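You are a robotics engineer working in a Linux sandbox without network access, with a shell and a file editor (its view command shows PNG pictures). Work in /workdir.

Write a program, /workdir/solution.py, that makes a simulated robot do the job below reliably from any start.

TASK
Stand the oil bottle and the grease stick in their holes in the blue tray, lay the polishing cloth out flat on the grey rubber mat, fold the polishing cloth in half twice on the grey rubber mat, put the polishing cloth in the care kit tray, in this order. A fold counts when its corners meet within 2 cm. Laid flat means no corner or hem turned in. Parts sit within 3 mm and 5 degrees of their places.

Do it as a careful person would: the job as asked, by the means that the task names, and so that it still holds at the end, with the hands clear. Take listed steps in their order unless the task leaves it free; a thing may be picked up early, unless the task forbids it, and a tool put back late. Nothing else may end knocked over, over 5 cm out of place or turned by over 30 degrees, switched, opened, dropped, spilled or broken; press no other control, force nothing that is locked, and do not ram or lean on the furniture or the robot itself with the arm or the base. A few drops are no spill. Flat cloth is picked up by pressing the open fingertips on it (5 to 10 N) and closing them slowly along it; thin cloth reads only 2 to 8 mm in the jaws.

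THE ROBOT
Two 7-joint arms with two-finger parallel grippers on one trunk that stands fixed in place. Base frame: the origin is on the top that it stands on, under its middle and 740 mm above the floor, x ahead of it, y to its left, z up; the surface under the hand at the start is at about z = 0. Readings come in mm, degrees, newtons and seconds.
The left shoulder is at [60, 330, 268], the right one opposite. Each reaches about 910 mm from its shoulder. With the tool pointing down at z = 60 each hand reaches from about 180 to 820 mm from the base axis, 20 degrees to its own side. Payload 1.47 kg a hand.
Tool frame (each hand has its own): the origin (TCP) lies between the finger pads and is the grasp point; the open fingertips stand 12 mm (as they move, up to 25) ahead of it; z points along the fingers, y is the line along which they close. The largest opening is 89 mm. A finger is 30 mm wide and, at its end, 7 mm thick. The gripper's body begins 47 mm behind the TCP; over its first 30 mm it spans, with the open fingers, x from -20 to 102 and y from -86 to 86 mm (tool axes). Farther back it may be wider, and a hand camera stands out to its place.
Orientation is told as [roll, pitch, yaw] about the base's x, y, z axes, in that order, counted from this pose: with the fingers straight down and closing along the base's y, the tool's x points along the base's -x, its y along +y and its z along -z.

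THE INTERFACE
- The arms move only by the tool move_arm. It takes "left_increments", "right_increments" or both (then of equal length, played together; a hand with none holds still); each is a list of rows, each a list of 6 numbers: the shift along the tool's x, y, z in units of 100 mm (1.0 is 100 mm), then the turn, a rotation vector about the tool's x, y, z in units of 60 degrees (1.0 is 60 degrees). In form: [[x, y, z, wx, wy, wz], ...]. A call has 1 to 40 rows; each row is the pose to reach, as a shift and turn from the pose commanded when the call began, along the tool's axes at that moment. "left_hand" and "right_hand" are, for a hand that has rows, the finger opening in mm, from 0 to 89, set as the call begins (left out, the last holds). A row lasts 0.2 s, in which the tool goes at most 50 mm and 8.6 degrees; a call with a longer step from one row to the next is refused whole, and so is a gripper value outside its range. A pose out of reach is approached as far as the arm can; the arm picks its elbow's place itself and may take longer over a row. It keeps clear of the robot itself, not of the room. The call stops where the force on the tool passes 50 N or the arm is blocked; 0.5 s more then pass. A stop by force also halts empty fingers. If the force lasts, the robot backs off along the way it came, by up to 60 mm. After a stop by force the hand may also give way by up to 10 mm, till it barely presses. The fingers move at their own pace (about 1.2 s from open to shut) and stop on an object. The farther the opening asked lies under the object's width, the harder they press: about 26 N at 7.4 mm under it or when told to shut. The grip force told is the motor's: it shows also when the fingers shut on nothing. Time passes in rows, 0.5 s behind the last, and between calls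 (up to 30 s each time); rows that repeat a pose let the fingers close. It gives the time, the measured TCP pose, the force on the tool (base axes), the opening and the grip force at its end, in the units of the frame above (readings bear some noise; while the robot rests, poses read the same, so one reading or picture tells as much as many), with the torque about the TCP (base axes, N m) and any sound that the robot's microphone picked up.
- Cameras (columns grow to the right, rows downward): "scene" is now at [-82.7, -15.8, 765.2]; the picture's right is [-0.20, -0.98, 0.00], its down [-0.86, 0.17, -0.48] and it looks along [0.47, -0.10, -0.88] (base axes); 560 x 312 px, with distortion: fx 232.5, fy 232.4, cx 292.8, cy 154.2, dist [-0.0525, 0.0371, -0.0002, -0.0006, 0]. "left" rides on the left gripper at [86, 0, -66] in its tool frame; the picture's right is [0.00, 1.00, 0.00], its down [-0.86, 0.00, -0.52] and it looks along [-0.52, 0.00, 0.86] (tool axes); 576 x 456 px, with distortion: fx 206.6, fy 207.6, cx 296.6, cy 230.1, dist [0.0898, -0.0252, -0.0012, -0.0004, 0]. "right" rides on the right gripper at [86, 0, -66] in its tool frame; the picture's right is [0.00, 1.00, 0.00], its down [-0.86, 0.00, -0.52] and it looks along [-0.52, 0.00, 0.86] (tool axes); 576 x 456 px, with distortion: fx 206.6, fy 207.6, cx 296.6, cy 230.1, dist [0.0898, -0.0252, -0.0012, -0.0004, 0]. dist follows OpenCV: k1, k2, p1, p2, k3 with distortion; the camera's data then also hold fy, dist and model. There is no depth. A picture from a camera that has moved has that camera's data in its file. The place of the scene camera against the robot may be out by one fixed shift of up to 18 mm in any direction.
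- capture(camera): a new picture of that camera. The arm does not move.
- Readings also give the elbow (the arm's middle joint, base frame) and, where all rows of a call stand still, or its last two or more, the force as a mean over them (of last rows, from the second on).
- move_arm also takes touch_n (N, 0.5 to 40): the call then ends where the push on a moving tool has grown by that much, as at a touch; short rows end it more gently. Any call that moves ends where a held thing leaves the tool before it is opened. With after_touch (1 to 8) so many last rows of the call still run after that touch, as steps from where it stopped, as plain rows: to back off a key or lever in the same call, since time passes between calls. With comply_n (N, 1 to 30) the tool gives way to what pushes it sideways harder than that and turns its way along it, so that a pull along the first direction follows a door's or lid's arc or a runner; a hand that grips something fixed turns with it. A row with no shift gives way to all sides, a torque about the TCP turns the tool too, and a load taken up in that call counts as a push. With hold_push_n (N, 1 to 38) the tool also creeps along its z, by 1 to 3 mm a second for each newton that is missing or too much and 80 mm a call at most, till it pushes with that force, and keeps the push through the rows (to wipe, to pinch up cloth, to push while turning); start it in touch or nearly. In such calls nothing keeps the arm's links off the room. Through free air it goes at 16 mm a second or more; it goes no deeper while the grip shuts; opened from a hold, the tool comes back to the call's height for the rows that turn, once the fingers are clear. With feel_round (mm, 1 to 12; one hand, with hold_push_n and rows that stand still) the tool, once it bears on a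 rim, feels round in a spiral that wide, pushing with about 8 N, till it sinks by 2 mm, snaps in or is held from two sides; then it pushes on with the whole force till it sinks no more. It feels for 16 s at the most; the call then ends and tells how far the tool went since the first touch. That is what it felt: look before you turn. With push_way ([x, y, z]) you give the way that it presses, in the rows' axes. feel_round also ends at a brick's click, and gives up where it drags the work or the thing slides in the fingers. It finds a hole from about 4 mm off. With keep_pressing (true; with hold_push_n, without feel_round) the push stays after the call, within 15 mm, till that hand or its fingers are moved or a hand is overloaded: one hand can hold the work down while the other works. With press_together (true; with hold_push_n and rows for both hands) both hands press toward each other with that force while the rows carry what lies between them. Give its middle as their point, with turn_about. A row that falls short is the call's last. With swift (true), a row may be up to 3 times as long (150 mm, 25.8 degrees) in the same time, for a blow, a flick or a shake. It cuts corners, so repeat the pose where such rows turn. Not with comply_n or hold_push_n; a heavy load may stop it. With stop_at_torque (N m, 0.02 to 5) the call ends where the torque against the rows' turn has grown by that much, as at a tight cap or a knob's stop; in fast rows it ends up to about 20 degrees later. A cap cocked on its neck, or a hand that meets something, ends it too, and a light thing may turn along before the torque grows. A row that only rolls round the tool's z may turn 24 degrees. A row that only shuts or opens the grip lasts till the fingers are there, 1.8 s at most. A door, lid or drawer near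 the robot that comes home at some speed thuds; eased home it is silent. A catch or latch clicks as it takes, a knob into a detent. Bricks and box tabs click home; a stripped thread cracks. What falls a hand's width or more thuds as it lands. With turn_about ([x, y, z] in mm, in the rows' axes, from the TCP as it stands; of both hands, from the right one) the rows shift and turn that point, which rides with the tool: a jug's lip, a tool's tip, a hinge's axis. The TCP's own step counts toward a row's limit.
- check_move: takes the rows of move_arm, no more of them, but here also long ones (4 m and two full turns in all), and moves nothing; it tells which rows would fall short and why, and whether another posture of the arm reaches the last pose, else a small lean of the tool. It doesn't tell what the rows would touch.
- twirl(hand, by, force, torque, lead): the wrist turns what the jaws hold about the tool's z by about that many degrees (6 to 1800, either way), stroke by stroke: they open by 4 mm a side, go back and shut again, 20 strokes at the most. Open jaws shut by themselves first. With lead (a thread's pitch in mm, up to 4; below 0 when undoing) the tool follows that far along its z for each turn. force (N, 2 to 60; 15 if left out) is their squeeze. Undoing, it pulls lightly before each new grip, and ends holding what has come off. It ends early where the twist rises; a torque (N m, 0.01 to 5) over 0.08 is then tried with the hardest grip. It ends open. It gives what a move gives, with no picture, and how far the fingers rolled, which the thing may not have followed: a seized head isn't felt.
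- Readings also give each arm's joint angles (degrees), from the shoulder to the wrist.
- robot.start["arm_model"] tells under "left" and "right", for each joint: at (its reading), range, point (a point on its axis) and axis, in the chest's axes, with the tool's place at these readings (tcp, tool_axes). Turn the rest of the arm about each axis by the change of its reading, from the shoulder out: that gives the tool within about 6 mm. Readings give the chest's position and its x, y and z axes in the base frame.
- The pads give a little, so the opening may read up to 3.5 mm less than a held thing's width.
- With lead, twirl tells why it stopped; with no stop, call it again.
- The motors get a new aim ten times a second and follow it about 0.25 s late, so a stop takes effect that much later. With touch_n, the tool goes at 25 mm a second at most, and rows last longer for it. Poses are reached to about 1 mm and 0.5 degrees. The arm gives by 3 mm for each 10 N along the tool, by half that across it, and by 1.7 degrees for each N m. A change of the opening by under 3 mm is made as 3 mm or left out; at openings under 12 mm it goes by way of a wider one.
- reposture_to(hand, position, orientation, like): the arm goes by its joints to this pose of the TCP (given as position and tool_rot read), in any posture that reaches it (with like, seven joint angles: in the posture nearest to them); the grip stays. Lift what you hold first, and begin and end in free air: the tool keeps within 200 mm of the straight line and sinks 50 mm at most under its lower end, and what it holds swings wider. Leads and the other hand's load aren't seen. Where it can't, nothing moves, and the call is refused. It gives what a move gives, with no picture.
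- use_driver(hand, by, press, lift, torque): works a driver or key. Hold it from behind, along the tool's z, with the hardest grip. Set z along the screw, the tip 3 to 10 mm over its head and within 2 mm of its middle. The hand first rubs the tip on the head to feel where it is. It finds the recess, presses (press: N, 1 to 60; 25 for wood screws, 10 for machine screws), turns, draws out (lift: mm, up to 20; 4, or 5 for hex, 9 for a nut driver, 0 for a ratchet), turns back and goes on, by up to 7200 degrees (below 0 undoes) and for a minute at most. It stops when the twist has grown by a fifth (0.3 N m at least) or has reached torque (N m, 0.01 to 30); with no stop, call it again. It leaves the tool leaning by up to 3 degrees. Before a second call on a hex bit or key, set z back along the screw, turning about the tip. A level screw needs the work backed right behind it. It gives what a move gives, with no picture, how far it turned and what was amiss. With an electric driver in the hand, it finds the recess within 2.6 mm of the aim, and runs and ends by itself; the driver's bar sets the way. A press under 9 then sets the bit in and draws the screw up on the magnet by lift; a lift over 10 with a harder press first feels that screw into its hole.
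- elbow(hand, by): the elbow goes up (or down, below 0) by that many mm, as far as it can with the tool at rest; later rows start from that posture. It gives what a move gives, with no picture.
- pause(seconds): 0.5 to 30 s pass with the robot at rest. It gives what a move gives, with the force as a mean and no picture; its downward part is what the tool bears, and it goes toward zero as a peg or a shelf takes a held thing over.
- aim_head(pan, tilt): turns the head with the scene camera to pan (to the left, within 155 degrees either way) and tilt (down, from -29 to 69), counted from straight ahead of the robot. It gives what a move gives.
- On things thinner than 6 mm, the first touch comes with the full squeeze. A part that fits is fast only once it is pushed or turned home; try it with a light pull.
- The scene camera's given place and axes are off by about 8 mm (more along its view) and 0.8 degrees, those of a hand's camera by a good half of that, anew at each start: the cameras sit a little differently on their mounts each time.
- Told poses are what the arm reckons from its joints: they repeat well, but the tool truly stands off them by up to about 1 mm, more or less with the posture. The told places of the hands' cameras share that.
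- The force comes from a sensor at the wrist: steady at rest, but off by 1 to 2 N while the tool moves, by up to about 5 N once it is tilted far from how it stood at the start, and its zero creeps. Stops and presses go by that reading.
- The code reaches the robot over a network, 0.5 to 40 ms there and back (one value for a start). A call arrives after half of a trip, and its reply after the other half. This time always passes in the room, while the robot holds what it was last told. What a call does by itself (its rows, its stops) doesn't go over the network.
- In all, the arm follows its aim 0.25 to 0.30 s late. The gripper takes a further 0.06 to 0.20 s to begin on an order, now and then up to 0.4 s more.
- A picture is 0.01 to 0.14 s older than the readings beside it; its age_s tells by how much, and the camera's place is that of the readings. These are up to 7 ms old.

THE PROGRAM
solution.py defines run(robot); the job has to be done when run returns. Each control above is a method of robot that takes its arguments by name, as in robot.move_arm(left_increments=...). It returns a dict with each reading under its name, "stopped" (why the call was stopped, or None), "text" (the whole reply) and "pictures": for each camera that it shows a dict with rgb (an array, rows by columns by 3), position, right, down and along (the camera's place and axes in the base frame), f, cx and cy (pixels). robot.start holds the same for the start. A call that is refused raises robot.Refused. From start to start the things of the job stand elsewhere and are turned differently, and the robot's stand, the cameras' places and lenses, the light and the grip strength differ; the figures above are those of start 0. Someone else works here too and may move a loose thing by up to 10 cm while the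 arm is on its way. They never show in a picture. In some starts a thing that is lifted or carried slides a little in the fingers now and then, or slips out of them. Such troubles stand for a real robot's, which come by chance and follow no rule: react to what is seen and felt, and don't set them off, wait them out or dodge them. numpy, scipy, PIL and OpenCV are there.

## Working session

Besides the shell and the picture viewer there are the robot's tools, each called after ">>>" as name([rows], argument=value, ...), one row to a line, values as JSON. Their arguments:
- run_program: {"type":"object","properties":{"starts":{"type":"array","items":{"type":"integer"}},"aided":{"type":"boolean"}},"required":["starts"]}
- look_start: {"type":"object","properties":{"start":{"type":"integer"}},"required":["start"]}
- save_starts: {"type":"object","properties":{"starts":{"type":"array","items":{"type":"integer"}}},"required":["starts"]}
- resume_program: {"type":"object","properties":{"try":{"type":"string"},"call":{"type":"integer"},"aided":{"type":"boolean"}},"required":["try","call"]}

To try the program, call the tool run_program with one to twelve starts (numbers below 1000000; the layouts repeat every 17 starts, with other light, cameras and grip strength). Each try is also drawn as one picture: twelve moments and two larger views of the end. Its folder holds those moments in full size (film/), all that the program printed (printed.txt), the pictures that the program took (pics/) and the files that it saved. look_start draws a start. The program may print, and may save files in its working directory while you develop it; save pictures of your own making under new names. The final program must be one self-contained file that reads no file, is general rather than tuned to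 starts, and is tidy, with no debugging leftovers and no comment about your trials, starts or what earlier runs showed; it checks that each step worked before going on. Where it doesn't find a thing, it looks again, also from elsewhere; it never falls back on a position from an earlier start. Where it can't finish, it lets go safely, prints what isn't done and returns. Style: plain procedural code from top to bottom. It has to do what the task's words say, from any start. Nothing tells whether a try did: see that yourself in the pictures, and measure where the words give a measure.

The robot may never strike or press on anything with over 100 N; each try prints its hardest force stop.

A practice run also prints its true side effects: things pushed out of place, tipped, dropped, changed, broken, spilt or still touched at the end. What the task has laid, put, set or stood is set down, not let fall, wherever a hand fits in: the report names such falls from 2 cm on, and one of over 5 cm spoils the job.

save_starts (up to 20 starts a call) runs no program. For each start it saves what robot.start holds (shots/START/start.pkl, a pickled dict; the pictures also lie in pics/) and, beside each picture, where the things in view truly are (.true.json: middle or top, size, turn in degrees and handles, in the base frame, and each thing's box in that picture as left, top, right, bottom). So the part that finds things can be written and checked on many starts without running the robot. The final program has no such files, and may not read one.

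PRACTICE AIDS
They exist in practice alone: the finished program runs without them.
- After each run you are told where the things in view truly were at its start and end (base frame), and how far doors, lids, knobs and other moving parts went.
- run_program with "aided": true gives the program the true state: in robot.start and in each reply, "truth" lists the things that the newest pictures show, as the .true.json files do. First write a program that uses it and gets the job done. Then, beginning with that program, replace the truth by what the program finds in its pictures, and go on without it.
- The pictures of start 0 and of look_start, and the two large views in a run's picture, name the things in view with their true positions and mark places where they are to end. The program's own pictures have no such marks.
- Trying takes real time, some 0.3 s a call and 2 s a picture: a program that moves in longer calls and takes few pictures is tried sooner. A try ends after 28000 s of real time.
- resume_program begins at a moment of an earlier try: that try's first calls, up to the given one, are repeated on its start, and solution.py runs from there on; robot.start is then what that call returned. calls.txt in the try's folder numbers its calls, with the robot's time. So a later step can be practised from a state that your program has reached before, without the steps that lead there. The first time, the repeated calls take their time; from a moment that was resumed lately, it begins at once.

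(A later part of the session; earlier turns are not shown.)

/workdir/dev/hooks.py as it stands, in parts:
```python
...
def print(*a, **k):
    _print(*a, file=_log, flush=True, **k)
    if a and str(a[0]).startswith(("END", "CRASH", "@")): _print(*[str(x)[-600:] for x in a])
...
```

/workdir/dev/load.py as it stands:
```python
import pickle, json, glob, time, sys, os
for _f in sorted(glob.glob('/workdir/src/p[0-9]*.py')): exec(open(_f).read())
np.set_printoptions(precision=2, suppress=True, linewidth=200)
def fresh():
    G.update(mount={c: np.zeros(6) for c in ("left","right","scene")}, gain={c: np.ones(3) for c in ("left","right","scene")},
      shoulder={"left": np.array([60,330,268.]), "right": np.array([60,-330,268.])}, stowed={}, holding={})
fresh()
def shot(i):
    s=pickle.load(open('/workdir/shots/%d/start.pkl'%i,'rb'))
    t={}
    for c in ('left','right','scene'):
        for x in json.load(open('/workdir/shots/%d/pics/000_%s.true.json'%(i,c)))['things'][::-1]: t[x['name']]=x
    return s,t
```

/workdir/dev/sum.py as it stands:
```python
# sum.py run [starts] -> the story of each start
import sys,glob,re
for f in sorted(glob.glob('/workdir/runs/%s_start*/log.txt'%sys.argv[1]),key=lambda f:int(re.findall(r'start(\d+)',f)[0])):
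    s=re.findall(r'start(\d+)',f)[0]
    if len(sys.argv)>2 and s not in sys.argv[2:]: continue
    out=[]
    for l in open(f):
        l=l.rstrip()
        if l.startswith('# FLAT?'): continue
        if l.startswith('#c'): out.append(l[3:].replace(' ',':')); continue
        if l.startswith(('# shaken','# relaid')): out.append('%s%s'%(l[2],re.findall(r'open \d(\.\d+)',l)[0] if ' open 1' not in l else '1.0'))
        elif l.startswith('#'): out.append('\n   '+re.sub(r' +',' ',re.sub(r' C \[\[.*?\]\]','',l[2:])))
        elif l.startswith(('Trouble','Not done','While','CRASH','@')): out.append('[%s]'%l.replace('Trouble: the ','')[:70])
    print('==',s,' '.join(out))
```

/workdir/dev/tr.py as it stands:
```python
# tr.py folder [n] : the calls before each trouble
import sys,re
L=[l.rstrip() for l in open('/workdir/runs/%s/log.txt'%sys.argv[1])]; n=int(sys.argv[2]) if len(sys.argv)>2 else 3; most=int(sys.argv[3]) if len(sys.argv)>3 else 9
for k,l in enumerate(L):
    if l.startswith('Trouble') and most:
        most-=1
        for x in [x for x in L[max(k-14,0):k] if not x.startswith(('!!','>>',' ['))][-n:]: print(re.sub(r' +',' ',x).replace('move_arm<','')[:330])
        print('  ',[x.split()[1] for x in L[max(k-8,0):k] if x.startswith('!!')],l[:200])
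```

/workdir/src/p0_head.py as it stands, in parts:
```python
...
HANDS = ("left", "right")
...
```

>>> run_program(starts=[1,3,4,5,6,8,9,11,12,13,14,15], aided=true)

```text
start 1: the program ran to its end; ended at 861 s after 480 calls; force stops 1, the hardest at 50 N; side effects: none; picture: runs/084_start1/film.png
truly, at the start (base frame, mm): rail oil bottle middle [341.0, -310.0, 47.0], turned 86.0 degrees; grease stick middle [238.0, -353.0, 32.0], turned 35.0 degrees; polishing cloth middle [94.0, -140.0, 21.0], its own corners [[26.0, -224.0, 1.0], [30.0, -101.0, 3.0], [213.0, -136.0, 1.0], [172.0, -257.0, 1.0]], 29% lying open; grey rubber mat top [421.0, 4.0, 3.0], turned 45.0 degrees; care kit tray top [696.0, 223.0, 4.0], turned 45.0 degrees; care kit tray middle [675.0, 244.0, 15.0], turned 45.0 degrees
truly, at the end (base frame, mm): rail oil bottle middle [546.0, 277.0, 53.0], turned 163.0 degrees; grease stick middle [641.0, 375.0, 38.0], turned 135.0 degrees; polishing cloth middle [427.0, 3.0, 8.0], its own corners [[418.0, 235.0, 4.0], [640.0, -13.0, 10.0], [495.0, -183.0, 10.0], [265.0, -21.0, 26.0]], 79% lying open; grey rubber mat top [421.0, 4.0, 3.0], turned 45.0 degrees; care kit tray top [696.0, 224.0, 4.0], turned 45.0 degrees; ball bearing middle [398.0, 623.0, 11.0], turned 52.0 degrees; spare bearing bin middle [375.0, 644.0, 35.0], turned 47.0 degrees; ball bearing middle [435.0, 668.0, 11.0], turned 43.0 degrees; ball bearing middle [353.0, 665.0, 11.0], turned 46.0 degrees; ball bearing middle [392.0, 705.0, 11.0], turned 42.0 degrees; care kit tray middle [675.0, 245.0, 15.0], turned 45.0 degrees
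@ out of time
END C [[418,235,4],[640,-13,10],[495,-183,10],[265,-21,26]] top 37 open 0.79 r [546 277  53] t0 g [641 375  38] t0 real 2545

start 3: the program ran to its end; ended at 784 s after 463 calls; force stops 0; side effects: none; picture: runs/084_start3/film.png
truly, at the start (base frame, mm): rail oil bottle middle [364.0, -288.0, 47.0], turned 104.0 degrees; grease stick middle [426.0, -323.0, 32.0], turned -8.0 degrees; polishing cloth middle [202.0, -149.0, 17.0], its own corners [[175.0, -255.0, 1.0], [129.0, -136.0, 1.0], [291.0, -80.0, 1.0], [338.0, -200.0, 1.0]], 34% lying open; grey rubber mat top [295.0, 200.0, 3.0], turned 90.0 degrees; care kit tray top [335.0, 550.0, 4.0], turned 90.0 degrees; care kit tray middle [305.0, 550.0, 15.0], turned 90.0 degrees
truly, at the end (base frame, mm): rail oil bottle middle [188.0, 479.0, 53.0], turned -115.0 degrees; grease stick middle [187.0, 615.0, 38.0], turned 138.0 degrees; polishing cloth middle [304.0, 231.0, 6.0], its own corners [[469.0, 58.0, 4.0], [160.0, 78.0, 4.0], [173.0, 403.0, 4.0], [469.0, 387.0, 10.0]], 93% lying open; grey rubber mat top [295.0, 200.0, 3.0], turned 90.0 degrees; care kit tray top [332.0, 549.0, 4.0], turned 91.0 degrees; care kit tray middle [302.0, 549.0, 15.0], turned 91.0 degrees; red tape gun middle [281.0, -764.0, 29.0], turned -170.0 degrees
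@ out of time
END C [[469,58,4],[160,78,4],[173,403,4],[469,387,10]] top 22 open 0.93 r [188 479  53] t0 g [187 615  38] t0 real 1887

start 4: the program ran to its end; ended at 576 s after 314 calls; force stops 0; side effects: none; picture: runs/084_start4/film.png
truly, at the start (base frame, mm): rail oil bottle middle [424.0, -268.0, 47.0], turned 171.0 degrees; grease stick middle [254.0, -351.0, 32.0], turned 160.0 degrees; polishing cloth middle [185.0, -189.0, 21.0], its own corners [[85.0, -235.0, 1.0], [143.0, -126.0, 1.0], [287.0, -209.0, 1.0], [263.0, -322.0, 1.0]], 32% lying open; grey rubber mat top [491.0, 4.0, 3.0], turned 45.0 degrees; care kit tray top [767.0, 223.0, 4.0], turned 45.0 degrees
truly, at the end (base frame, mm): rail oil bottle middle [615.0, 278.0, 53.0], turned -119.0 degrees; grease stick middle [712.0, 375.0, 38.0], turned -105.0 degrees; polishing cloth middle [760.0, 215.0, 9.0], its own corners [[647.0, 209.0, 14.0], [670.0, 209.0, 7.0], [652.0, 206.0, 5.0], [657.0, 220.0, 14.0]], 26% lying open; grey rubber mat top [491.0, 4.0, 3.0], turned 45.0 degrees; care kit tray top [767.0, 224.0, 4.0], turned 45.0 degrees; spare bearing bin middle [445.0, 643.0, 35.0], turned 47.0 degrees; ball bearing middle [469.0, 623.0, 11.0], turned 52.0 degrees; ball bearing middle [424.0, 665.0, 11.0], turned 46.0 degrees; ball bearing middle [506.0, 668.0, 11.0], turned 43.0 degrees; ball bearing middle [463.0, 705.0, 11.0], turned 42.0 degrees
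END C [[647,209,14],[670,209,7],[652,206,5],[657,220,14]] top 30 open 0.26 r [615 278  53] t0 g [712 375  38] t0 real 1392

start 5: the program ran to its end; ended at 818 s after 462 calls; force stops 0; side effects: none; picture: runs/084_start5/film.png
truly, at the start (base frame, mm): rail oil bottle middle [328.0, -231.0, 47.0], turned 63.0 degrees; grease stick middle [249.0, -431.0, 32.0], turned 11.0 degrees; polishing cloth middle [151.0, -128.0, 20.0], its own corners [[69.0, -194.0, 1.0], [106.0, -78.0, 1.0], [282.0, -141.0, 6.0], [219.0, -255.0, 1.0]], 30% lying open; grey rubber mat top [421.0, 4.0, 3.0], turned 45.0 degrees; care kit tray top [696.0, 223.0, 4.0], turned 45.0 degrees
truly, at the end (base frame, mm): rail oil bottle middle [547.0, 277.0, 53.0], turned 127.0 degrees; grease stick middle [641.0, 374.0, 38.0], turned 142.0 degrees; polishing cloth middle [492.0, -60.0, 11.0], its own corners [[432.0, -200.0, 4.0], [345.0, -69.0, 20.0], [620.0, 76.0, 7.0], [499.0, 88.0, 11.0]], 42% lying open; grey rubber mat top [421.0, 4.0, 3.0], turned 45.0 degrees; care kit tray top [697.0, 223.0, 4.0], turned 45.0 degrees; ball bearing middle [357.0, 582.0, 11.0], turned 51.0 degrees; ball bearing middle [398.0, 623.0, 11.0], turned 52.0 degrees; spare bearing bin middle [375.0, 644.0, 35.0], turned 47.0 degrees; ball bearing middle [435.0, 668.0, 11.0], turned 43.0 degrees; ball bearing middle [353.0, 665.0, 11.0], turned 46.0 degrees; ball bearing middle [392.0, 705.0, 11.0], turned 42.0 degrees; care kit tray middle [676.0, 244.0, 15.0], turned 45.0 degrees
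@ out of time
END C [[432,-200,4],[345,-69,20],[620,76,7],[499,88,11]] top 41 open 0.42 r [547 277  53] t0 g [641 374  38] t0 real 2299

start 6: the program ran to its end; ended at 593 s after 335 calls; force stops 0; side effects: none; picture: runs/084_start6/film.png
truly, at the start (base frame, mm): rail oil bottle middle [393.0, -293.0, 47.0], turned 39.0 degrees; grease stick middle [324.0, -353.0, 32.0], turned 163.0 degrees; polishing cloth middle [208.0, -165.0, 19.0], its own corners [[120.0, -215.0, 1.0], [166.0, -111.0, 1.0], [317.0, -199.0, 1.0], [258.0, -293.0, 1.0]], 30% lying open; grey rubber mat top [491.0, 4.0, 3.0], turned 45.0 degrees; care kit tray top [767.0, 223.0, 4.0], turned 45.0 degrees; care kit tray middle [746.0, 244.0, 15.0], turned 45.0 degrees
truly, at the end (base frame, mm): rail oil bottle middle [615.0, 278.0, 53.0], turned 127.0 degrees; grease stick middle [711.0, 375.0, 38.0], turned -105.0 degrees; polishing cloth middle [766.0, 216.0, 8.0], its own corners [[652.0, 213.0, 10.0], [653.0, 208.0, 13.0], [657.0, 221.0, 10.0], [657.0, 217.0, 7.0]], 26% lying open; grey rubber mat top [491.0, 4.0, 3.0], turned 45.0 degrees; care kit tray top [766.0, 224.0, 4.0], turned 45.0 degrees; ball bearing middle [428.0, 582.0, 11.0], turned 51.0 degrees; spare bearing bin middle [445.0, 644.0, 35.0], turned 47.0 degrees; ball bearing middle [469.0, 623.0, 11.0], turned 52.0 degrees; ball bearing middle [423.0, 665.0, 11.0], turned 46.0 degrees; ball bearing middle [506.0, 668.0, 11.0], turned 43.0 degrees; ball bearing middle [462.0, 705.0, 11.0], turned 42.0 degrees
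END C [[652,213,10],[653,208,13],[657,221,10],[657,217,7]] top 26 open 0.26 r [615 278  53] t0 g [711 375  38] t0 real 1426

start 8: the program ran to its end; ended at 518 s after 268 calls; force stops 0; side effects: none; picture: runs/084_start8/film.png
truly, at the start (base frame, mm): rail oil bottle middle [296.0, -363.0, 47.0], turned -149.0 degrees; grease stick middle [366.0, -320.0, 32.0], turned -125.0 degrees; polishing cloth middle [203.0, -164.0, 20.0], its own corners [[122.0, -221.0, 1.0], [141.0, -112.0, 1.0], [316.0, -171.0, 1.0], [338.0, -253.0, 1.0]], 29% lying open; grey rubber mat top [491.0, 4.0, 3.0], turned 45.0 degrees; care kit tray top [767.0, 223.0, 4.0], turned 45.0 degrees; care kit tray middle [746.0, 244.0, 15.0], turned 45.0 degrees
truly, at the end (base frame, mm): rail oil bottle middle [616.0, 277.0, 53.0], turned -60.0 degrees; grease stick middle [712.0, 374.0, 38.0], turned -36.0 degrees; polishing cloth middle [760.0, 217.0, 9.0], its own corners [[646.0, 214.0, 8.0], [652.0, 212.0, 6.0], [652.0, 228.0, 14.0], [649.0, 208.0, 11.0]], 26% lying open; grey rubber mat top [491.0, 4.0, 3.0], turned 45.0 degrees; care kit tray top [767.0, 223.0, 4.0], turned 45.0 degrees; spare bearing bin middle [445.0, 644.0, 35.0], turned 47.0 degrees; ball bearing middle [469.0, 623.0, 11.0], turned 52.0 degrees; ball bearing middle [423.0, 665.0, 11.0], turned 46.0 degrees; ball bearing middle [506.0, 668.0, 11.0], turned 43.0 degrees; ball bearing middle [462.0, 705.0, 11.0], turned 42.0 degrees
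END C [[646,214,8],[652,212,6],[652,228,14],[649,208,11]] top 34 open 0.26 r [616 277  53] t0 g [712 374  38] t0 real 1258

start 9: the program ran to its end; ended at 652 s after 363 calls; force stops 0; side effects: none; picture: runs/084_start9/film.png
truly, at the start (base frame, mm): rail oil bottle middle [381.0, -262.0, 47.0], turned 49.0 degrees; grease stick middle [341.0, -375.0, 32.0], turned 75.0 degrees; polishing cloth middle [222.0, -111.0, 23.0], its own corners [[154.0, -186.0, 1.0], [157.0, -67.0, 1.0], [311.0, -87.0, 4.0], [229.0, -199.0, 4.0]], 29% lying open; grey rubber mat top [491.0, 4.0, 3.0], turned 45.0 degrees; care kit tray top [767.0, 223.0, 4.0], turned 45.0 degrees; care kit tray middle [746.0, 244.0, 15.0], turned 45.0 degrees
truly, at the end (base frame, mm): rail oil bottle middle [617.0, 278.0, 53.0], turned 112.0 degrees; grease stick middle [712.0, 374.0, 38.0], turned 168.0 degrees; polishing cloth middle [764.0, 220.0, 8.0], its own corners [[646.0, 226.0, 16.0], [660.0, 224.0, 19.0], [657.0, 224.0, 5.0], [652.0, 222.0, 12.0]], 27% lying open; grey rubber mat top [491.0, 4.0, 3.0], turned 45.0 degrees; care kit tray top [767.0, 223.0, 4.0], turned 45.0 degrees; spare bearing bin middle [445.0, 644.0, 35.0], turned 47.0 degrees; ball bearing middle [469.0, 623.0, 11.0], turned 52.0 degrees; ball bearing middle [423.0, 665.0, 11.0], turned 46.0 degrees; ball bearing middle [506.0, 668.0, 11.0], turned 43.0 degrees; ball bearing middle [462.0, 705.0, 11.0], turned 42.0 degrees
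END C [[646,226,16],[660,224,19],[657,224,5],[652,222,12]] top 30 open 0.27 r [617 278  53] t0 g [712 374  38] t0 real 1462

start 11: the program ran to its end; ended at 479 s after 254 calls; force stops 0; side effects: none; picture: runs/084_start11/film.png
truly, at the start (base frame, mm): rail oil bottle middle [264.0, -402.0, 47.0], turned -178.0 degrees; grease stick middle [375.0, -309.0, 32.0], turned 38.0 degrees; polishing cloth middle [234.0, -154.0, 18.0], its own corners [[162.0, -225.0, 1.0], [171.0, -105.0, 2.0], [330.0, -138.0, 4.0], [355.0, -232.0, 1.0]], 28% lying open; grey rubber mat top [491.0, 4.0, 3.0], turned 45.0 degrees; care kit tray top [767.0, 223.0, 4.0], turned 45.0 degrees
truly, at the end (base frame, mm): rail oil bottle middle [617.0, 277.0, 53.0], turned -84.0 degrees; grease stick middle [713.0, 374.0, 38.0], turned 119.0 degrees; polishing cloth middle [762.0, 215.0, 8.0], its own corners [[650.0, 200.0, 5.0], [656.0, 213.0, 6.0], [656.0, 210.0, 15.0], [643.0, 203.0, 11.0]], 27% lying open; grey rubber mat top [491.0, 4.0, 3.0], turned 45.0 degrees; care kit tray top [768.0, 223.0, 4.0], turned 45.0 degrees; spare bearing bin middle [445.0, 644.0, 35.0], turned 47.0 degrees; ball bearing middle [506.0, 668.0, 11.0], turned 43.0 degrees
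END C [[650,200,5],[656,213,6],[656,210,15],[643,203,11]] top 27 open 0.27 r [617 277  53] t0 g [713 374  38] t0 real 1100

start 12: the program ran to its end; ended at 566 s after 306 calls; force stops 0; side effects: none; picture: runs/084_start12/film.png
truly, at the start (base frame, mm): rail oil bottle middle [208.0, -389.0, 47.0], turned -156.0 degrees; grease stick middle [276.0, -384.0, 32.0], turned 138.0 degrees; polishing cloth middle [232.0, -144.0, 20.0], its own corners [[158.0, -224.0, 1.0], [161.0, -102.0, 3.0], [328.0, -138.0, 4.0], [303.0, -259.0, 1.0]], 32% lying open; grey rubber mat top [491.0, 4.0, 3.0], turned 45.0 degrees; care kit tray top [767.0, 223.0, 4.0], turned 45.0 degrees; care kit tray middle [746.0, 244.0, 15.0], turned 45.0 degrees
truly, at the end (base frame, mm): rail oil bottle middle [617.0, 278.0, 53.0], turned -60.0 degrees; grease stick middle [713.0, 374.0, 38.0], turned -124.0 degrees; polishing cloth middle [753.0, 205.0, 8.0], its own corners [[647.0, 207.0, 6.0], [639.0, 195.0, 14.0], [639.0, 193.0, 15.0], [651.0, 203.0, 15.0]], 27% lying open; grey rubber mat top [491.0, 4.0, 3.0], turned 45.0 degrees; care kit tray top [768.0, 223.0, 4.0], turned 45.0 degrees; spare bearing bin middle [445.0, 644.0, 35.0], turned 47.0 degrees; ball bearing middle [469.0, 623.0, 11.0], turned 52.0 degrees; ball bearing middle [423.0, 665.0, 11.0], turned 46.0 degrees; ball bearing middle [506.0, 668.0, 11.0], turned 43.0 degrees; ball bearing middle [462.0, 705.0, 11.0], turned 42.0 degrees
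END C [[647,207,6],[639,195,14],[639,193,15],[651,203,15]] top 28 open 0.27 r [617 278  53] t0 g [713 374  38] t0 real 1286

start 13: the program ran to its end; ended at 834 s after 454 calls; force stops 0; side effects: none; picture: runs/084_start13/film.png
truly, at the start (base frame, mm): rail oil bottle middle [376.0, -329.0, 47.0], turned 148.0 degrees; grease stick middle [264.0, -471.0, 32.0], turned 135.0 degrees; polishing cloth middle [205.0, -166.0, 21.0], its own corners [[119.0, -239.0, 1.0], [159.0, -120.0, 1.0], [309.0, -176.0, 1.0], [302.0, -289.0, 1.0]], 30% lying open; grey rubber mat top [491.0, 4.0, 3.0], turned 45.0 degrees; care kit tray top [767.0, 223.0, 4.0], turned 45.0 degrees; care kit tray middle [746.0, 244.0, 15.0], turned 45.0 degrees
truly, at the end (base frame, mm): rail oil bottle middle [616.0, 278.0, 53.0], turned -132.0 degrees; grease stick middle [712.0, 374.0, 38.0], turned -101.0 degrees; polishing cloth middle [514.0, 58.0, 9.0], its own corners [[698.0, -40.0, 4.0], [478.0, 189.0, 4.0], [300.0, -24.0, 7.0], [530.0, 203.0, 4.0]], 50% lying open; grey rubber mat top [491.0, 4.0, 3.0], turned 45.0 degrees; care kit tray top [767.0, 223.0, 4.0], turned 45.0 degrees; care kit tray middle [746.0, 244.0, 15.0], turned 45.0 degrees
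@ out of time
END C [[698,-40,4],[478,189,4],[300,-24,7],[530,203,4]] top 26 open 0.50 r [616 278  53] t0 g [712 374  38] t0 real 2261

start 14: the program ran to its end; ended at 842 s after 482 calls; force stops 0; side effects: none; picture: runs/084_start14/film.png
truly, at the start (base frame, mm): rail oil bottle middle [269.0, -351.0, 47.0], turned 167.0 degrees; grease stick middle [310.0, -402.0, 32.0], turned 137.0 degrees; polishing cloth middle [186.0, -168.0, 18.0], its own corners [[102.0, -232.0, 1.0], [133.0, -116.0, 1.0], [310.0, -154.0, 8.0], [319.0, -259.0, 10.0]], 30% lying open; grey rubber mat top [491.0, 4.0, 3.0], turned 45.0 degrees; care kit tray top [767.0, 223.0, 4.0], turned 45.0 degrees
truly, at the end (base frame, mm): rail oil bottle middle [616.0, 277.0, 53.0], turned -107.0 degrees; grease stick middle [712.0, 375.0, 38.0], turned -119.0 degrees; polishing cloth middle [758.0, 218.0, 9.0], its own corners [[636.0, 216.0, 5.0], [658.0, 194.0, 7.0], [653.0, 212.0, 18.0], [671.0, 224.0, 7.0]], 28% lying open; grey rubber mat top [491.0, 4.0, 3.0], turned 45.0 degrees; care kit tray top [767.0, 224.0, 4.0], turned 45.0 degrees; spare bearing bin middle [445.0, 644.0, 35.0], turned 47.0 degrees; ball bearing middle [469.0, 623.0, 11.0], turned 52.0 degrees; ball bearing middle [423.0, 665.0, 11.0], turned 46.0 degrees; ball bearing middle [506.0, 668.0, 11.0], turned 43.0 degrees; ball bearing middle [462.0, 705.0, 11.0], turned 42.0 degrees
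END C [[636,216,5],[658,194,7],[653,212,18],[671,224,7]] top 27 open 0.28 r [616 277  53] t0 g [712 375  38] t0 real 2326

start 15: the program ran to its end; ended at 794 s after 450 calls; force stops 1, the hardest at 50 N; side effects: none; picture: runs/084_start15/film.png
truly, at the start (base frame, mm): rail oil bottle middle [336.0, -303.0, 47.0], turned 12.0 degrees; grease stick middle [272.0, -375.0, 32.0], turned 173.0 degrees; polishing cloth middle [125.0, -162.0, 17.0], its own corners [[20.0, -184.0, 1.0], [87.0, -81.0, 1.0], [232.0, -181.0, 1.0], [237.0, -277.0, 2.0]], 30% lying open; grey rubber mat top [421.0, 4.0, 3.0], turned 45.0 degrees; care kit tray top [696.0, 223.0, 4.0], turned 45.0 degrees
truly, at the end (base frame, mm): rail oil bottle middle [546.0, 277.0, 53.0], turned 87.0 degrees; grease stick middle [642.0, 374.0, 38.0], turned -82.0 degrees; polishing cloth middle [420.0, 13.0, 8.0], its own corners [[248.0, 13.0, 8.0], [509.0, 150.0, 5.0], [509.0, 155.0, 16.0], [259.0, 17.0, 7.0]], 45% lying open; grey rubber mat top [421.0, 4.0, 3.0], turned 45.0 degrees; care kit tray top [696.0, 223.0, 4.0], turned 45.0 degrees
@ out of time
END C [[248,13,8],[509,150,5],[509,155,16],[259,17,7]] top 30 open 0.45 r [546 277  53] t0 g [642 374  38] t0 real 2206
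```

```bash
cd /workdir; python3 dev/sum.py 084
```

```text
== 1 s.91 r.92 s1.0 1:f13(10,z6) 1:f5(3,z4) 2:f3(5,z5) 3:f2(2,z4) 0:f4(3,z9) 
   FLAT sides [326. 337. 334. 334.] z [9. 4. 5. 4.] t530 top 12 open 1.00 
   FOLD1 ( 0 0 z 5) ( 7 -4 z17) max 14 | ( 0 0 z 4) ( -3 11 z 4) max 11 t568 top 20 open 0.51 [arm was stopped: stopped in row 1 (left hand): the force on the tool p] s.81 s.79 [@ out of time]
== 3 [oil bottle has slid in the fingers] s.95 r.95 r.95 r.99 r.97 r.99 r.94 r.94 [cloth would not lie flat] r.93 [@ out of time]
== 4 s.83 r.97 r1.0 3:f4(1,z4) 0:f5(4,z4) 1:f4(2,z4) 2:f5(5,z7) 
   FLAT sides [335. 335. 333. 334.] z [4. 4. 7. 4.] t429 top 10 open 1.00 
   FOLD1 ( 0 0 z10) ( 32 -27 z23) max 44 | ( 0 0 z 4) (-13 4 z 4) max 13 t469 top 23 open 0.51 
   FOLD2 ( 0 0 z 4) (-14 11 z 6) ( 1 12 z16) ( 4 -18 z17) max 36 t519 top 34 open 0.26 
   DRAWN ( 0 0 z 5) (-15 11 z 7) ( 1 -6 z14) (-13 -6 z14) max 24 t569 top 30 open 0.26 
   STOWED t572 top 30 open 0.26
== 5 [left hand lost its hold] s.74 r1.0 3:f14(12,z12) 3:f13(14,z9) 3:f4(4,z7) 0:f3(5,z6) 1:f8(10,z4) 1:f4(6,z4) 2:f2(2,z4) 
   FLAT sides [330. 338. 337. 333.] z [6. 4. 4. 7.] t424 top 12 open 1.00 
   FOLD1 ( 0 0 z 4) ( 4 -6 z 5) max 7 | ( 0 0 z 4) ( 6 -7 z 8) max 10 t461 top 19 open 0.51 
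   FOLD2 ( 0 0 z 4) (-71 79 z 4) (-56 -91 z 6) (-61 -95 z11) max 174 t522 top 49 open 0.31 [cloth does not lie as it should] [left hand lost its hold] s.42 [@ out of time]
== 6 [grease stick has slid in the fingers] s.92 r.99 2:f6(6,z4) 1:f6(4,z4) 1:f4(2,z4) 0:f9(5,z15) 0:f4(2,z13) 3:f13(8,z4) 3:f3(1,z4) 
   FLAT sides [334. 337. 332. 334.] z [13. 4. 4. 4.] t442 top 13 open 1.00 
   FOLD1 ( 0 0 z 4) ( 4 3 z 4) max 5 | ( 0 0 z 5) ( 3 2 z 7) max 4 t479 top 17 open 0.52 
   FOLD2 ( 0 0 z 5) ( 10 1 z 8) ( 14 6 z 9) ( 13 4 z10) max 16 t536 top 26 open 0.26 
   DRAWN ( 0 0 z 7) ( 6 -1 z10) ( -3 -3 z10) ( 9 4 z13) max 14 t585 top 26 open 0.26 
   STOWED t589 top 26 open 0.26
== 8 [right hand fell short of its aim] r.98 2:f2(1,z4) 3:f6(2,z4) 0:f3(1,z7) 1:f3(2,z4) 
   FLAT sides [334. 335. 336. 326.] z [7. 4. 4. 4.] t364 top 14 open 0.98 
   FOLD1 ( 0 0 z 4) ( 3 2 z 5) max 4 | ( 0 0 z 4) ( 6 5 z 7) max 8 t401 top 18 open 0.51 
   FOLD2 ( 0 0 z 4) ( 11 -5 z 6) ( 13 1 z 9) ( 10 -4 z12) max 14 t460 top 31 open 0.26 
   DRAWN ( 0 0 z 6) ( 3 -6 z 8) ( 5 1 z11) (-11 -11 z14) max 20 t509 top 34 open 0.26 
   STOWED t514 top 34 open 0.26
== 9 s.95 r1.0 r.98 1:f7(4,z9) 1:f5(3,z9) 0:f7(4,z4) 0:f3(1,z4) 3:f11(6,z9) 3:f9(6,z9) 3:f9(6,z9) 3:f11(7,z9) 2:f1(2,z4) 
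   FLAT sides [336. 332. 323. 332.] z [4. 9. 4. 9.] t495 top 15 open 0.97 
   FOLD1 ( 0 0 z 4) ( 6 -4 z 7) max 8 | ( 0 0 z 6) ( 1 -6 z12) max 9 t535 top 16 open 0.51 
   FOLD2 ( 0 0 z 4) ( 6 -4 z11) ( 10 -11 z15) ( 4 1 z18) max 18 t592 top 26 open 0.26 
   DRAWN ( 0 0 z 5) ( 5 -2 z12) ( 6 -9 z16) ( -2 2 z19) max 16 t643 top 30 open 0.27 
   STOWED t648 top 30 open 0.27
== 11 s.98 2:f4(3,z8) 3:f6(5,z4) 3:f2(3,z4) 0:f6(4,z4) 1:f3(3,z4) 
   FLAT sides [330. 338. 331. 325.] z [4. 4. 8. 4.] t324 top 13 open 0.98 
   FOLD1 ( 0 0 z 4) (-13 -6 z10) max 16 | ( 0 0 z 4) ( 4 8 z 8) max 10 t358 top 21 open 0.52 
   FOLD2 ( 0 0 z 4) (-10 -2 z 4) ( 5 -8 z 9) ( 2 4 z14) max 17 t418 top 32 open 0.27 
   DRAWN ( 0 0 z 5) (-13 -5 z 6) ( 3 -7 z11) (-11 -3 z15) max 17 t470 top 27 open 0.27 
   STOWED t476 top 27 open 0.27
== 12 s.96 [right hand lost its hold] r.99 3:f5(4,z9) 2:f5(3,z4) 1:f13(11,z20) 1:f6(6,z16) 0:f2(6,z4) 
   FLAT sides [333. 328. 333. 332.] z [ 4. 16. 4. 9.] t416 top 16 open 1.00 
   FOLD1 ( 0 0 z 8) (-18 5 z 8) max 19 | ( 0 0 z 4) ( 0 -1 z10) max 6 t449 top 19 open 0.51 
   FOLD2 ( 0 0 z 6) ( 11 -2 z10) ( 13 -1 z11) ( 2 1 z16) max 14 t508 top 34 open 0.26 
   DRAWN ( 0 0 z 6) ( 14 3 z14) ( 16 4 z15) ( 0 6 z15) max 18 t558 top 28 open 0.27 
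   STOWED t562 top 28 open 0.27
== 13 s.35 [Trouble: no free corner of the cloth was seen] s.99 r1.0 2:f5(6,z4) 1:f7(8,z14) 1:f2(4,z11) 0:f5(8,z4) 3:f6(3,z10) 
   FLAT sides [336. 330. 331. 335.] z [ 4. 11. 4. 10.] t552 top 12 open 1.00 
   FOLD1 ( 0 0 z 8) ( 5 5 z13) max 9 | ( 0 0 z 4) ( 2 6 z 5) max 6 t587 top 18 open 0.51 
   FOLD2 ( 0 0 z 4) (-10 11 z 4) ( 3 11 z 6) ( -6 17 z12) max 20 t649 top 33 open 0.26 
   DRAWN ( 0 0 z 5) (-13 8 z 5) ( 2 12 z 7) (-17 14 z13) max 23 t700 top 31 open 0.26 [cloth does not lie as it should] s.50 [@ out of time]
== 14 s.55 s.45 s.88 r.98 2:f3(6,z4) 1:f24(24,z16) 1:f17(19,z14) 1:f10(6,z16) 1:f10(5,z16) 0:f5(6,z4) 3:f5(3,z10) 
   FLAT sides [328. 330. 332. 334.] z [ 4. 16. 4. 10.] t692 top 16 open 0.99 
   FOLD1 ( 0 0 z 8) ( 5 12 z10) max 13 | ( 0 0 z 4) ( 6 7 z 4) max 9 t729 top 20 open 0.51 
   FOLD2 ( 0 0 z 4) ( 4 22 z 5) (-26 27 z 6) ( -1 17 z 7) max 38 t785 top 38 open 0.26 
   DRAWN ( 0 0 z 5) ( 0 31 z 7) (-30 19 z 7) ( -9 15 z18) max 36 t835 top 27 open 0.28 
   STOWED t838 top 27 open 0.28
== 15 s.94 [right hand lost its hold] [Trouble: no free corner of the cloth was seen] [Trouble: no free corner of the cloth was seen] [Trouble: no free corner of the cloth was seen] s.78 r1.0 3:f6(4,z4) 3:f4(4,z4) 0:f4(6,z4) 1:f5(8,z10) 2:f3(3,z6) 
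   FLAT sides [329. 336. 337. 336.] z [ 4. 10. 6. 4.] t701 top 13 open 1.00 
   FOLD1 ( 0 0 z 4) ( 5 -7 z14) max 13 | ( 0 0 z 7) ( -2 6 z 8) max 6 t737 top 24 open 0.51 [arm was stopped: stopped in row 1 (left hand): the force on the tool p] [@ out of time]
```

```bash
cd /workdir; python3 dev/tr.py 084_start1 5 | sed -E 's/C \[\[.*//'; python3 dev/tr.py 084_start15 4 | sed -E 's/C \[\[.*//'; grep -h UNTWIST runs/084_start*/log.txt | wc -l;  grep -h UNTWIST runs/084_start*/log.txt | head -5; grep -h "stays as" runs/084_start*/log.txt | head -3
```

```text
 610.1 shift_pressed | l [387.7 72.4 31.8] [ 0 -21 -61] F[0 0 7] g35.7/1 | r [454.5 -41.3 30.5] [ 0 -8 119] F[1 1 7] g35.3/3 
 611.0 shift_pressed | l [388.8 72.9 32.4] [ 0 -21 -60] F[1 1 7] g24.4/3 | r [454. -41.6 31.3] [ 0 -8 119] F[-1 0 10] g25.2/4 
 612.8 shift_pressed | l [388.9 72.2 32.4] [ 0 -21 -60] F[1 1 9] g12.8/3 | r [452.8 -42.2 31.4] [ 1 -8 119] F[-3 -2 11] g12.8/4 
 614.3 shift_pressed | l [386.7 72.3 34.1] [ 1 -20 -60] F[ 0 -1 3] g2.7/28 | r [451.6 -43. 31.5] [ 1 -8 119] F[-5 -3 11] g6.7/10 
 615.0 take_up | l [386.5 71.9 33.2] [ 1 -20 -60] F[0 0 4] g2.7/28 | r [451.5 -42.6 31.6] [ 1 -8 119] F[-1 1 1] g4.8/4 stopped in row 1 (left hand): the force on the tool passed its limit at 50 N (the readings 
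   ['fold'] Trouble: the arm was stopped: stopped in row 1 (left hand): the force on the tool passed its limit at 50 N (the readings are from after the stop); the commanded pose is now the measured one
 350.4 take_up | l [250.8 -43.1 40.2] [ 4 0 -86] F[0 0 0] g1.9/28 | r [ 454.6 -170.4 39.9] [ -2 0 -176] F[0 0 0] g1.2/8 
 352.7 carry_hem | l [314. 48.8 348.4] [ 0 0 -86] F[0 0 0] g1.9/28 | r [510.6 -73.8 346.7] [ 0 0 -176] F[0 0 0] g1.2/8 
 355.3 carry_hem | l [399.8 115. 364.8] [ 0 0 -144] F[0 0 0] g1.9/28 | r [ 400. -115.7 365.9] [ 0 0 126] F[0 0 0] g1.2/7 
 357.0 carry_hem | l [399.9 145. 365.6] [ 0 0 -144] F[0 0 0] g1.9/28 | r [ 400.2 -145.4 365.4] [ 0 0 126] F[0 0 0] g0.0/0 stopped in row 7 (right hand): the held thing left the tool; the commanded pose is now the 
   ['stretch', 'flatten'] Trouble: the right hand lost its hold
 393.0 take_up | l [416.5 72.7 41.3] [ 6 0 110] F[0 0 1] g2.9/12 
 401.8 drag_out | l [300.6 242.3 58.3] [ 0 0 130] F[0 0 0] g2.4/11 
 404.7 travel | r [295.4 -82.1 266.3] [ 0 0 78] F[0 0 0] g88.8/0
 PIC v041_r_look_at_cloth-pinch_tip-shake_
   ['shake_out', 'flatten'] Trouble: no free corner of the cloth was seen
 437.9 drag_out | l [300.6 242.4 58.1] [ 0 0 130] F[0 0 0] g2.9/6 
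 446.5 travel | r [301.3 -85.3 267.6] [ 0 0 -5] F[0 0 0] g88.8/0
 447.9 travel | r [276.4 -65.1 265.4] [ 0 0 18] F[-1 0 0] g88.8/0
 PIC v045_r_look_at_cloth-pinch_tip-shake_
   ['shake_out', 'flatten'] Trouble: no free corner of the cloth was seen
 474.3 take_up | l [307.6 198.1 42.1] [ 6 0 162] F[0 0 0] g7.2/6 
 483.8 drag_out | l [301.5 242.6 57.5] [ 0 0 130] F[0 0 0] g6.7/5 
 486.8 travel | r [321.6 -42.1 264.7] [ 0 0 -145] F[0 0 0] g88.8/0
 PIC v049_r_look_at_cloth-pinch_tip-shake_
   ['shake_out', 'flatten'] Trouble: no free corner of the cloth was seen
 779.5 shift_pressed | l [389.8 73.9 32. ] [ 0 -20 -61] F[-1 1 11] g24.7/4 | r [454. -43.1 31.3] [ 0 -8 119] F[-2 -2 11] g24.7/4 
 781.0 shift_pressed | l [388.8 73.5 32.2] [ 0 -20 -61] F[0 0 8] g12.7/3 | r [452.1 -43.7 31.2] [ 0 -8 119] F[-3 -2 10] g12.7/3 
 782.5 shift_pressed | l [387.9 75. 32.5] [ 0 -20 -61] F[ 0 8 15] g3.6/9 | r [451.3 -43.5 31. ] [ 1 -8 119] F[-4 -2 9] g6.0/12 
 783.1 take_up | l [388.3 75. 33.5] [ 0 -20 -61] F[0 0 2] g3.6/8 | r [450.3 -42.7 31.4] [ 1 -8 118] F[-2 1 2] g1.9/28 stopped in row 1 (left hand): the force on the tool passed its limit at 50 N (the readings 
   ['fold'] Trouble: the arm was stopped: stopped in row 1 (left hand): the force on the tool passed its limit at 50 N (the readings are from after the stop); the commanded pose is now the measured one
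21
  UNTWIST left [-86.2, -34.9, 115.4, 83.2, 31.6, 81.8, 26.3] -> [-27.6, -19.3, 2.1, 124.5, 0.9, 74.7, 25.7] 4.0 s
  UNTWIST right [-111.0, -61.7, 134.6, 57.4, 40.4, 74.9, -44.4] -> [-18.9, -19.4, -5.2, 124.6, -1.8, 74.6, -36.3] 5.0 s
  UNTWIST left [-100.6, 30.6, 129.8, 170.5, -39.8, 37.4, 55.2] -> [-30.7, -19.1, 4.8, 124.2, 1.7, 75.1, 52.1] 4.9 s
  UNTWIST left [-93.2, -25.3, 110.5, 131.9, 35.3, 44.6, -6.1] -> [-25.0, -19.1, -0.1, 124.3, 0.1, 75.0, 1.7] 3.6 s
  UNTWIST left [-96.1, -16.6, 114.1, 136.0, 24.8, 39.2, -0.3] -> [-51.6, -21.1, 22.5, 124.3, 8.3, 75.5, 26.3] 4.2 s
```

```bash
cd /workdir; cat > tmp/j2.py <<'E'
exec(open('/workdir/dev/load.py').read())
for r in ('084_start1','084_start15','084_start5','082_start1','082_start2','084_start6'):
    for f in sorted(glob.glob('runs/%s/v*bare_lower*.pkl'%r))[-1:]:
        d=pickle.load(open(f,'rb'))['reading']
        print(r,[ (np.array(d[h+'_joint angles']).round(), np.array(d[h+'_elbow']).round(), np.array(d[h+'_position']).round()) for h in HANDS])
E
python3 tmp/j2.py; grep -n -B3 -A3 "615.0" runs/084_start1/calls.txt | cut -c1-400; grep -A4 " 615.0 " runs/084_start1/log.txt | cut -c1-330;  grep -B12 " 610.1 " runs/084_start1/log.txt | sed -E 's/C \[\[.*//; s/ +/ /g' | cut -c1-230
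```

```text
084_start1 [(array([ 28.,  12.,  10., 140.,  -4.,  27., 161.]), array([156., 269., 543.]), array([388.,  71.,  29.])), (array([ 17.,  23.,  17., 125.,   2.,  33.,  91.]), array([ 209., -269.,  519.]), array([452., -43.,  30.]))]
084_start15 [(array([ 36.,  13.,   2., 139.,  -1.,  28., 158.]), array([153., 260., 542.]), array([391.,  69.,  29.])), (array([ 24.,  22.,  10., 125.,   7.,  33.,  89.]), array([ 201., -258.,  520.]), array([452., -44.,  29.]))]
084_start5 [(array([ 58.,  13., -18., 139.,   9.,  28., 153.]), array([136., 240., 541.]), array([386.,  66.,  29.])), (array([ 15.,  23.,  18., 126.,   1.,  33.,  90.]), array([ 210., -273.,  519.]), array([454., -47.,  30.]))]
082_start1 [(array([ 34.,  12.,   5., 140.,  -2.,  28., 162.]), array([151., 263., 543.]), array([381.,  65.,  29.])), (array([-15.,  32.,  49., 125., -28.,  36., 111.]), array([ 249., -339.,  498.]), array([446., -42.,  30.]))]
082_start2 [(array([ 17.,  13.,  20., 140.,  -9.,  28., 166.]), array([164., 278., 542.]), array([384.,  68.,  29.])), (array([ 29.,  21.,   6., 126.,  11.,  32.,  85.]), array([ 194., -251.,  522.]), array([449., -45.,  30.]))]
084_start6 [(array([ 25.,  21.,   8., 127.,  -5.,  33., 156.]), array([196., 259., 523.]), array([460.,  70.,  29.])), (array([ 15.,  32.,  15., 111.,  -0.,  39.,  90.]), array([ 246., -265.,  491.]), array([521., -41.,  29.]))]
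340-340 611.0 s move_arm
341-341 612.8 s move_arm
342-342 614.3 s move_arm
343:343 615.0 s move_arm
344-344 617.0 s move_arm
345-345 618.1 s move_arm
346-346 620.1 s move_arm
  615.0 move_arm<take_up | l [386.5  71.9  33.2] [  1 -20 -60] F[0 0 4] g2.7/28 | r [451.5 -42.6  31.6] [  1  -8 119] F[-1  1  1] g4.8/4 stopped in row 1 (left hand): the force on the tool passed its limit at 50 N (the readings C [[510,152,20],[261,18,6],[246,13,4],[509,152,11]] top 33 open 0.45
!! fold raised the arm was stopped: stopped in row 1 (left hand): the force on the tool passed its limit at 50 N (the readings are from after the stop); the commanded pose is now the measured one
Trouble: the arm was stopped: stopped in row 1 (left hand): the force on the tool passed its limit at 50 N (the readings are from after the stop); the commanded pose is now the measured one
  617.0 move_arm<open_and_leave | l [386.4  72.   32.1] [  1 -20 -60] F[0 0 1] g50.0/0  C [[510,152,20],[261,18,6],[246,13,4],[509,152,11]] top 33 open 0.45
  618.1 move_arm<to_height | l [386.4  71.9 149.5] [  1 -20 -60] F[ 0 -1  1] g50.0/0  C [[510,152,20],[261,18,6],[246,13,4],[510,152,11]] top 36 open 0.45
>> plan_fold ((([378.8 86.4], [461.9 -61.3])), 2) -> ({left: ([378.8 86.4], [ 0.5 -0.9], 20, 0), right: ([461.9 -61.3], [-0.5 0.9], 8, 0)}, (([420.3 12.5 3. ], <(3, 3)>), ([420.3 12.5 178. ], <(3, 3)>), ([362.1 9.9 178. ], <(3, 3)
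 599.5 move_arm<travel | l [362.8 116.6 137.2] [ 0 -20 -61] F[0 0 1] g46.0/0 | r [475.5 -84.6 136.8] [ 0 -8 120] F[-1 0 0] g45.6/0 
 600.8 move_arm<hover_over | l [381.5 81.2 69.5] [ 0 -20 -61] F[0 0 1] g46.0/0 | r [455.9 -51.3 67. ] [ 0 -8 119] F[0 0 0] g45.6/0 
 PIC v055_l_hem_ahead-bare_lower_hem-fold-
>> hem_ahead (left, ([378.8 86.4], [ 0.5 -0.9], 20, 0), 46) -> 2.38 (cpu 0.1, real 1544)
 602.6 move_arm<press_down | l [380.8 82.1 33.3] [ 0 0 -60] F[0 0 1] g46.0/0 | r [451.8 -44.1 35.8] [ 0 -8 119] F[-1 0 0] g45.6/0 
 604.4 move_arm<press_on | l [381.2 82.2 29. ] [ 0 0 -60] F[-3 2 9] g46.8/2 | r [451.6 -42.8 29.6] [ 0 -8 119] F[-3 -2 9] g46.4/2 
 606.0 move_arm<shift_pressed | l [388.2 71. 29.1] [ 0 0 -60] F[-2 3 8] g46.4/1 | r [451.6 -42.8 29.6] [ 0 -8 119] F[-2 -2 9] g46.4/2 
 PIC v056_l_hem_ahead-bare_lower_hem-fold-
>> hem_ahead (left, ([380.4 83.5], [ 0.5 -0.9], 0, 0), 46) -> 3.75 (cpu 0.0, real 1560)
 607.0 move_arm<shift_pressed | l [391.4 66.1 29. ] [ 0 0 -60] F[-2 3 8] g46.4/1 | r [452.3 -42.5 29.4] [ 1 -8 119] F[-2 -2 8] g46.4/2 
 608.6 move_arm<shift_pressed | l [387.3 71.4 30.9] [ -1 -20 -60] F[-3 2 13] g47.2/3 | r [452. -42.7 29.5] [ 1 -8 119] F[-1 -1 8] g46.0/1 
 610.1 move_arm<shift_pressed | l [387.7 72.4 31.8] [ 0 -21 -61] F[0 0 7] g35.7/1 | r [454.5 -41.3 30.5] [ 0 -8 119] F[1 1 7] g35.3/3 
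```

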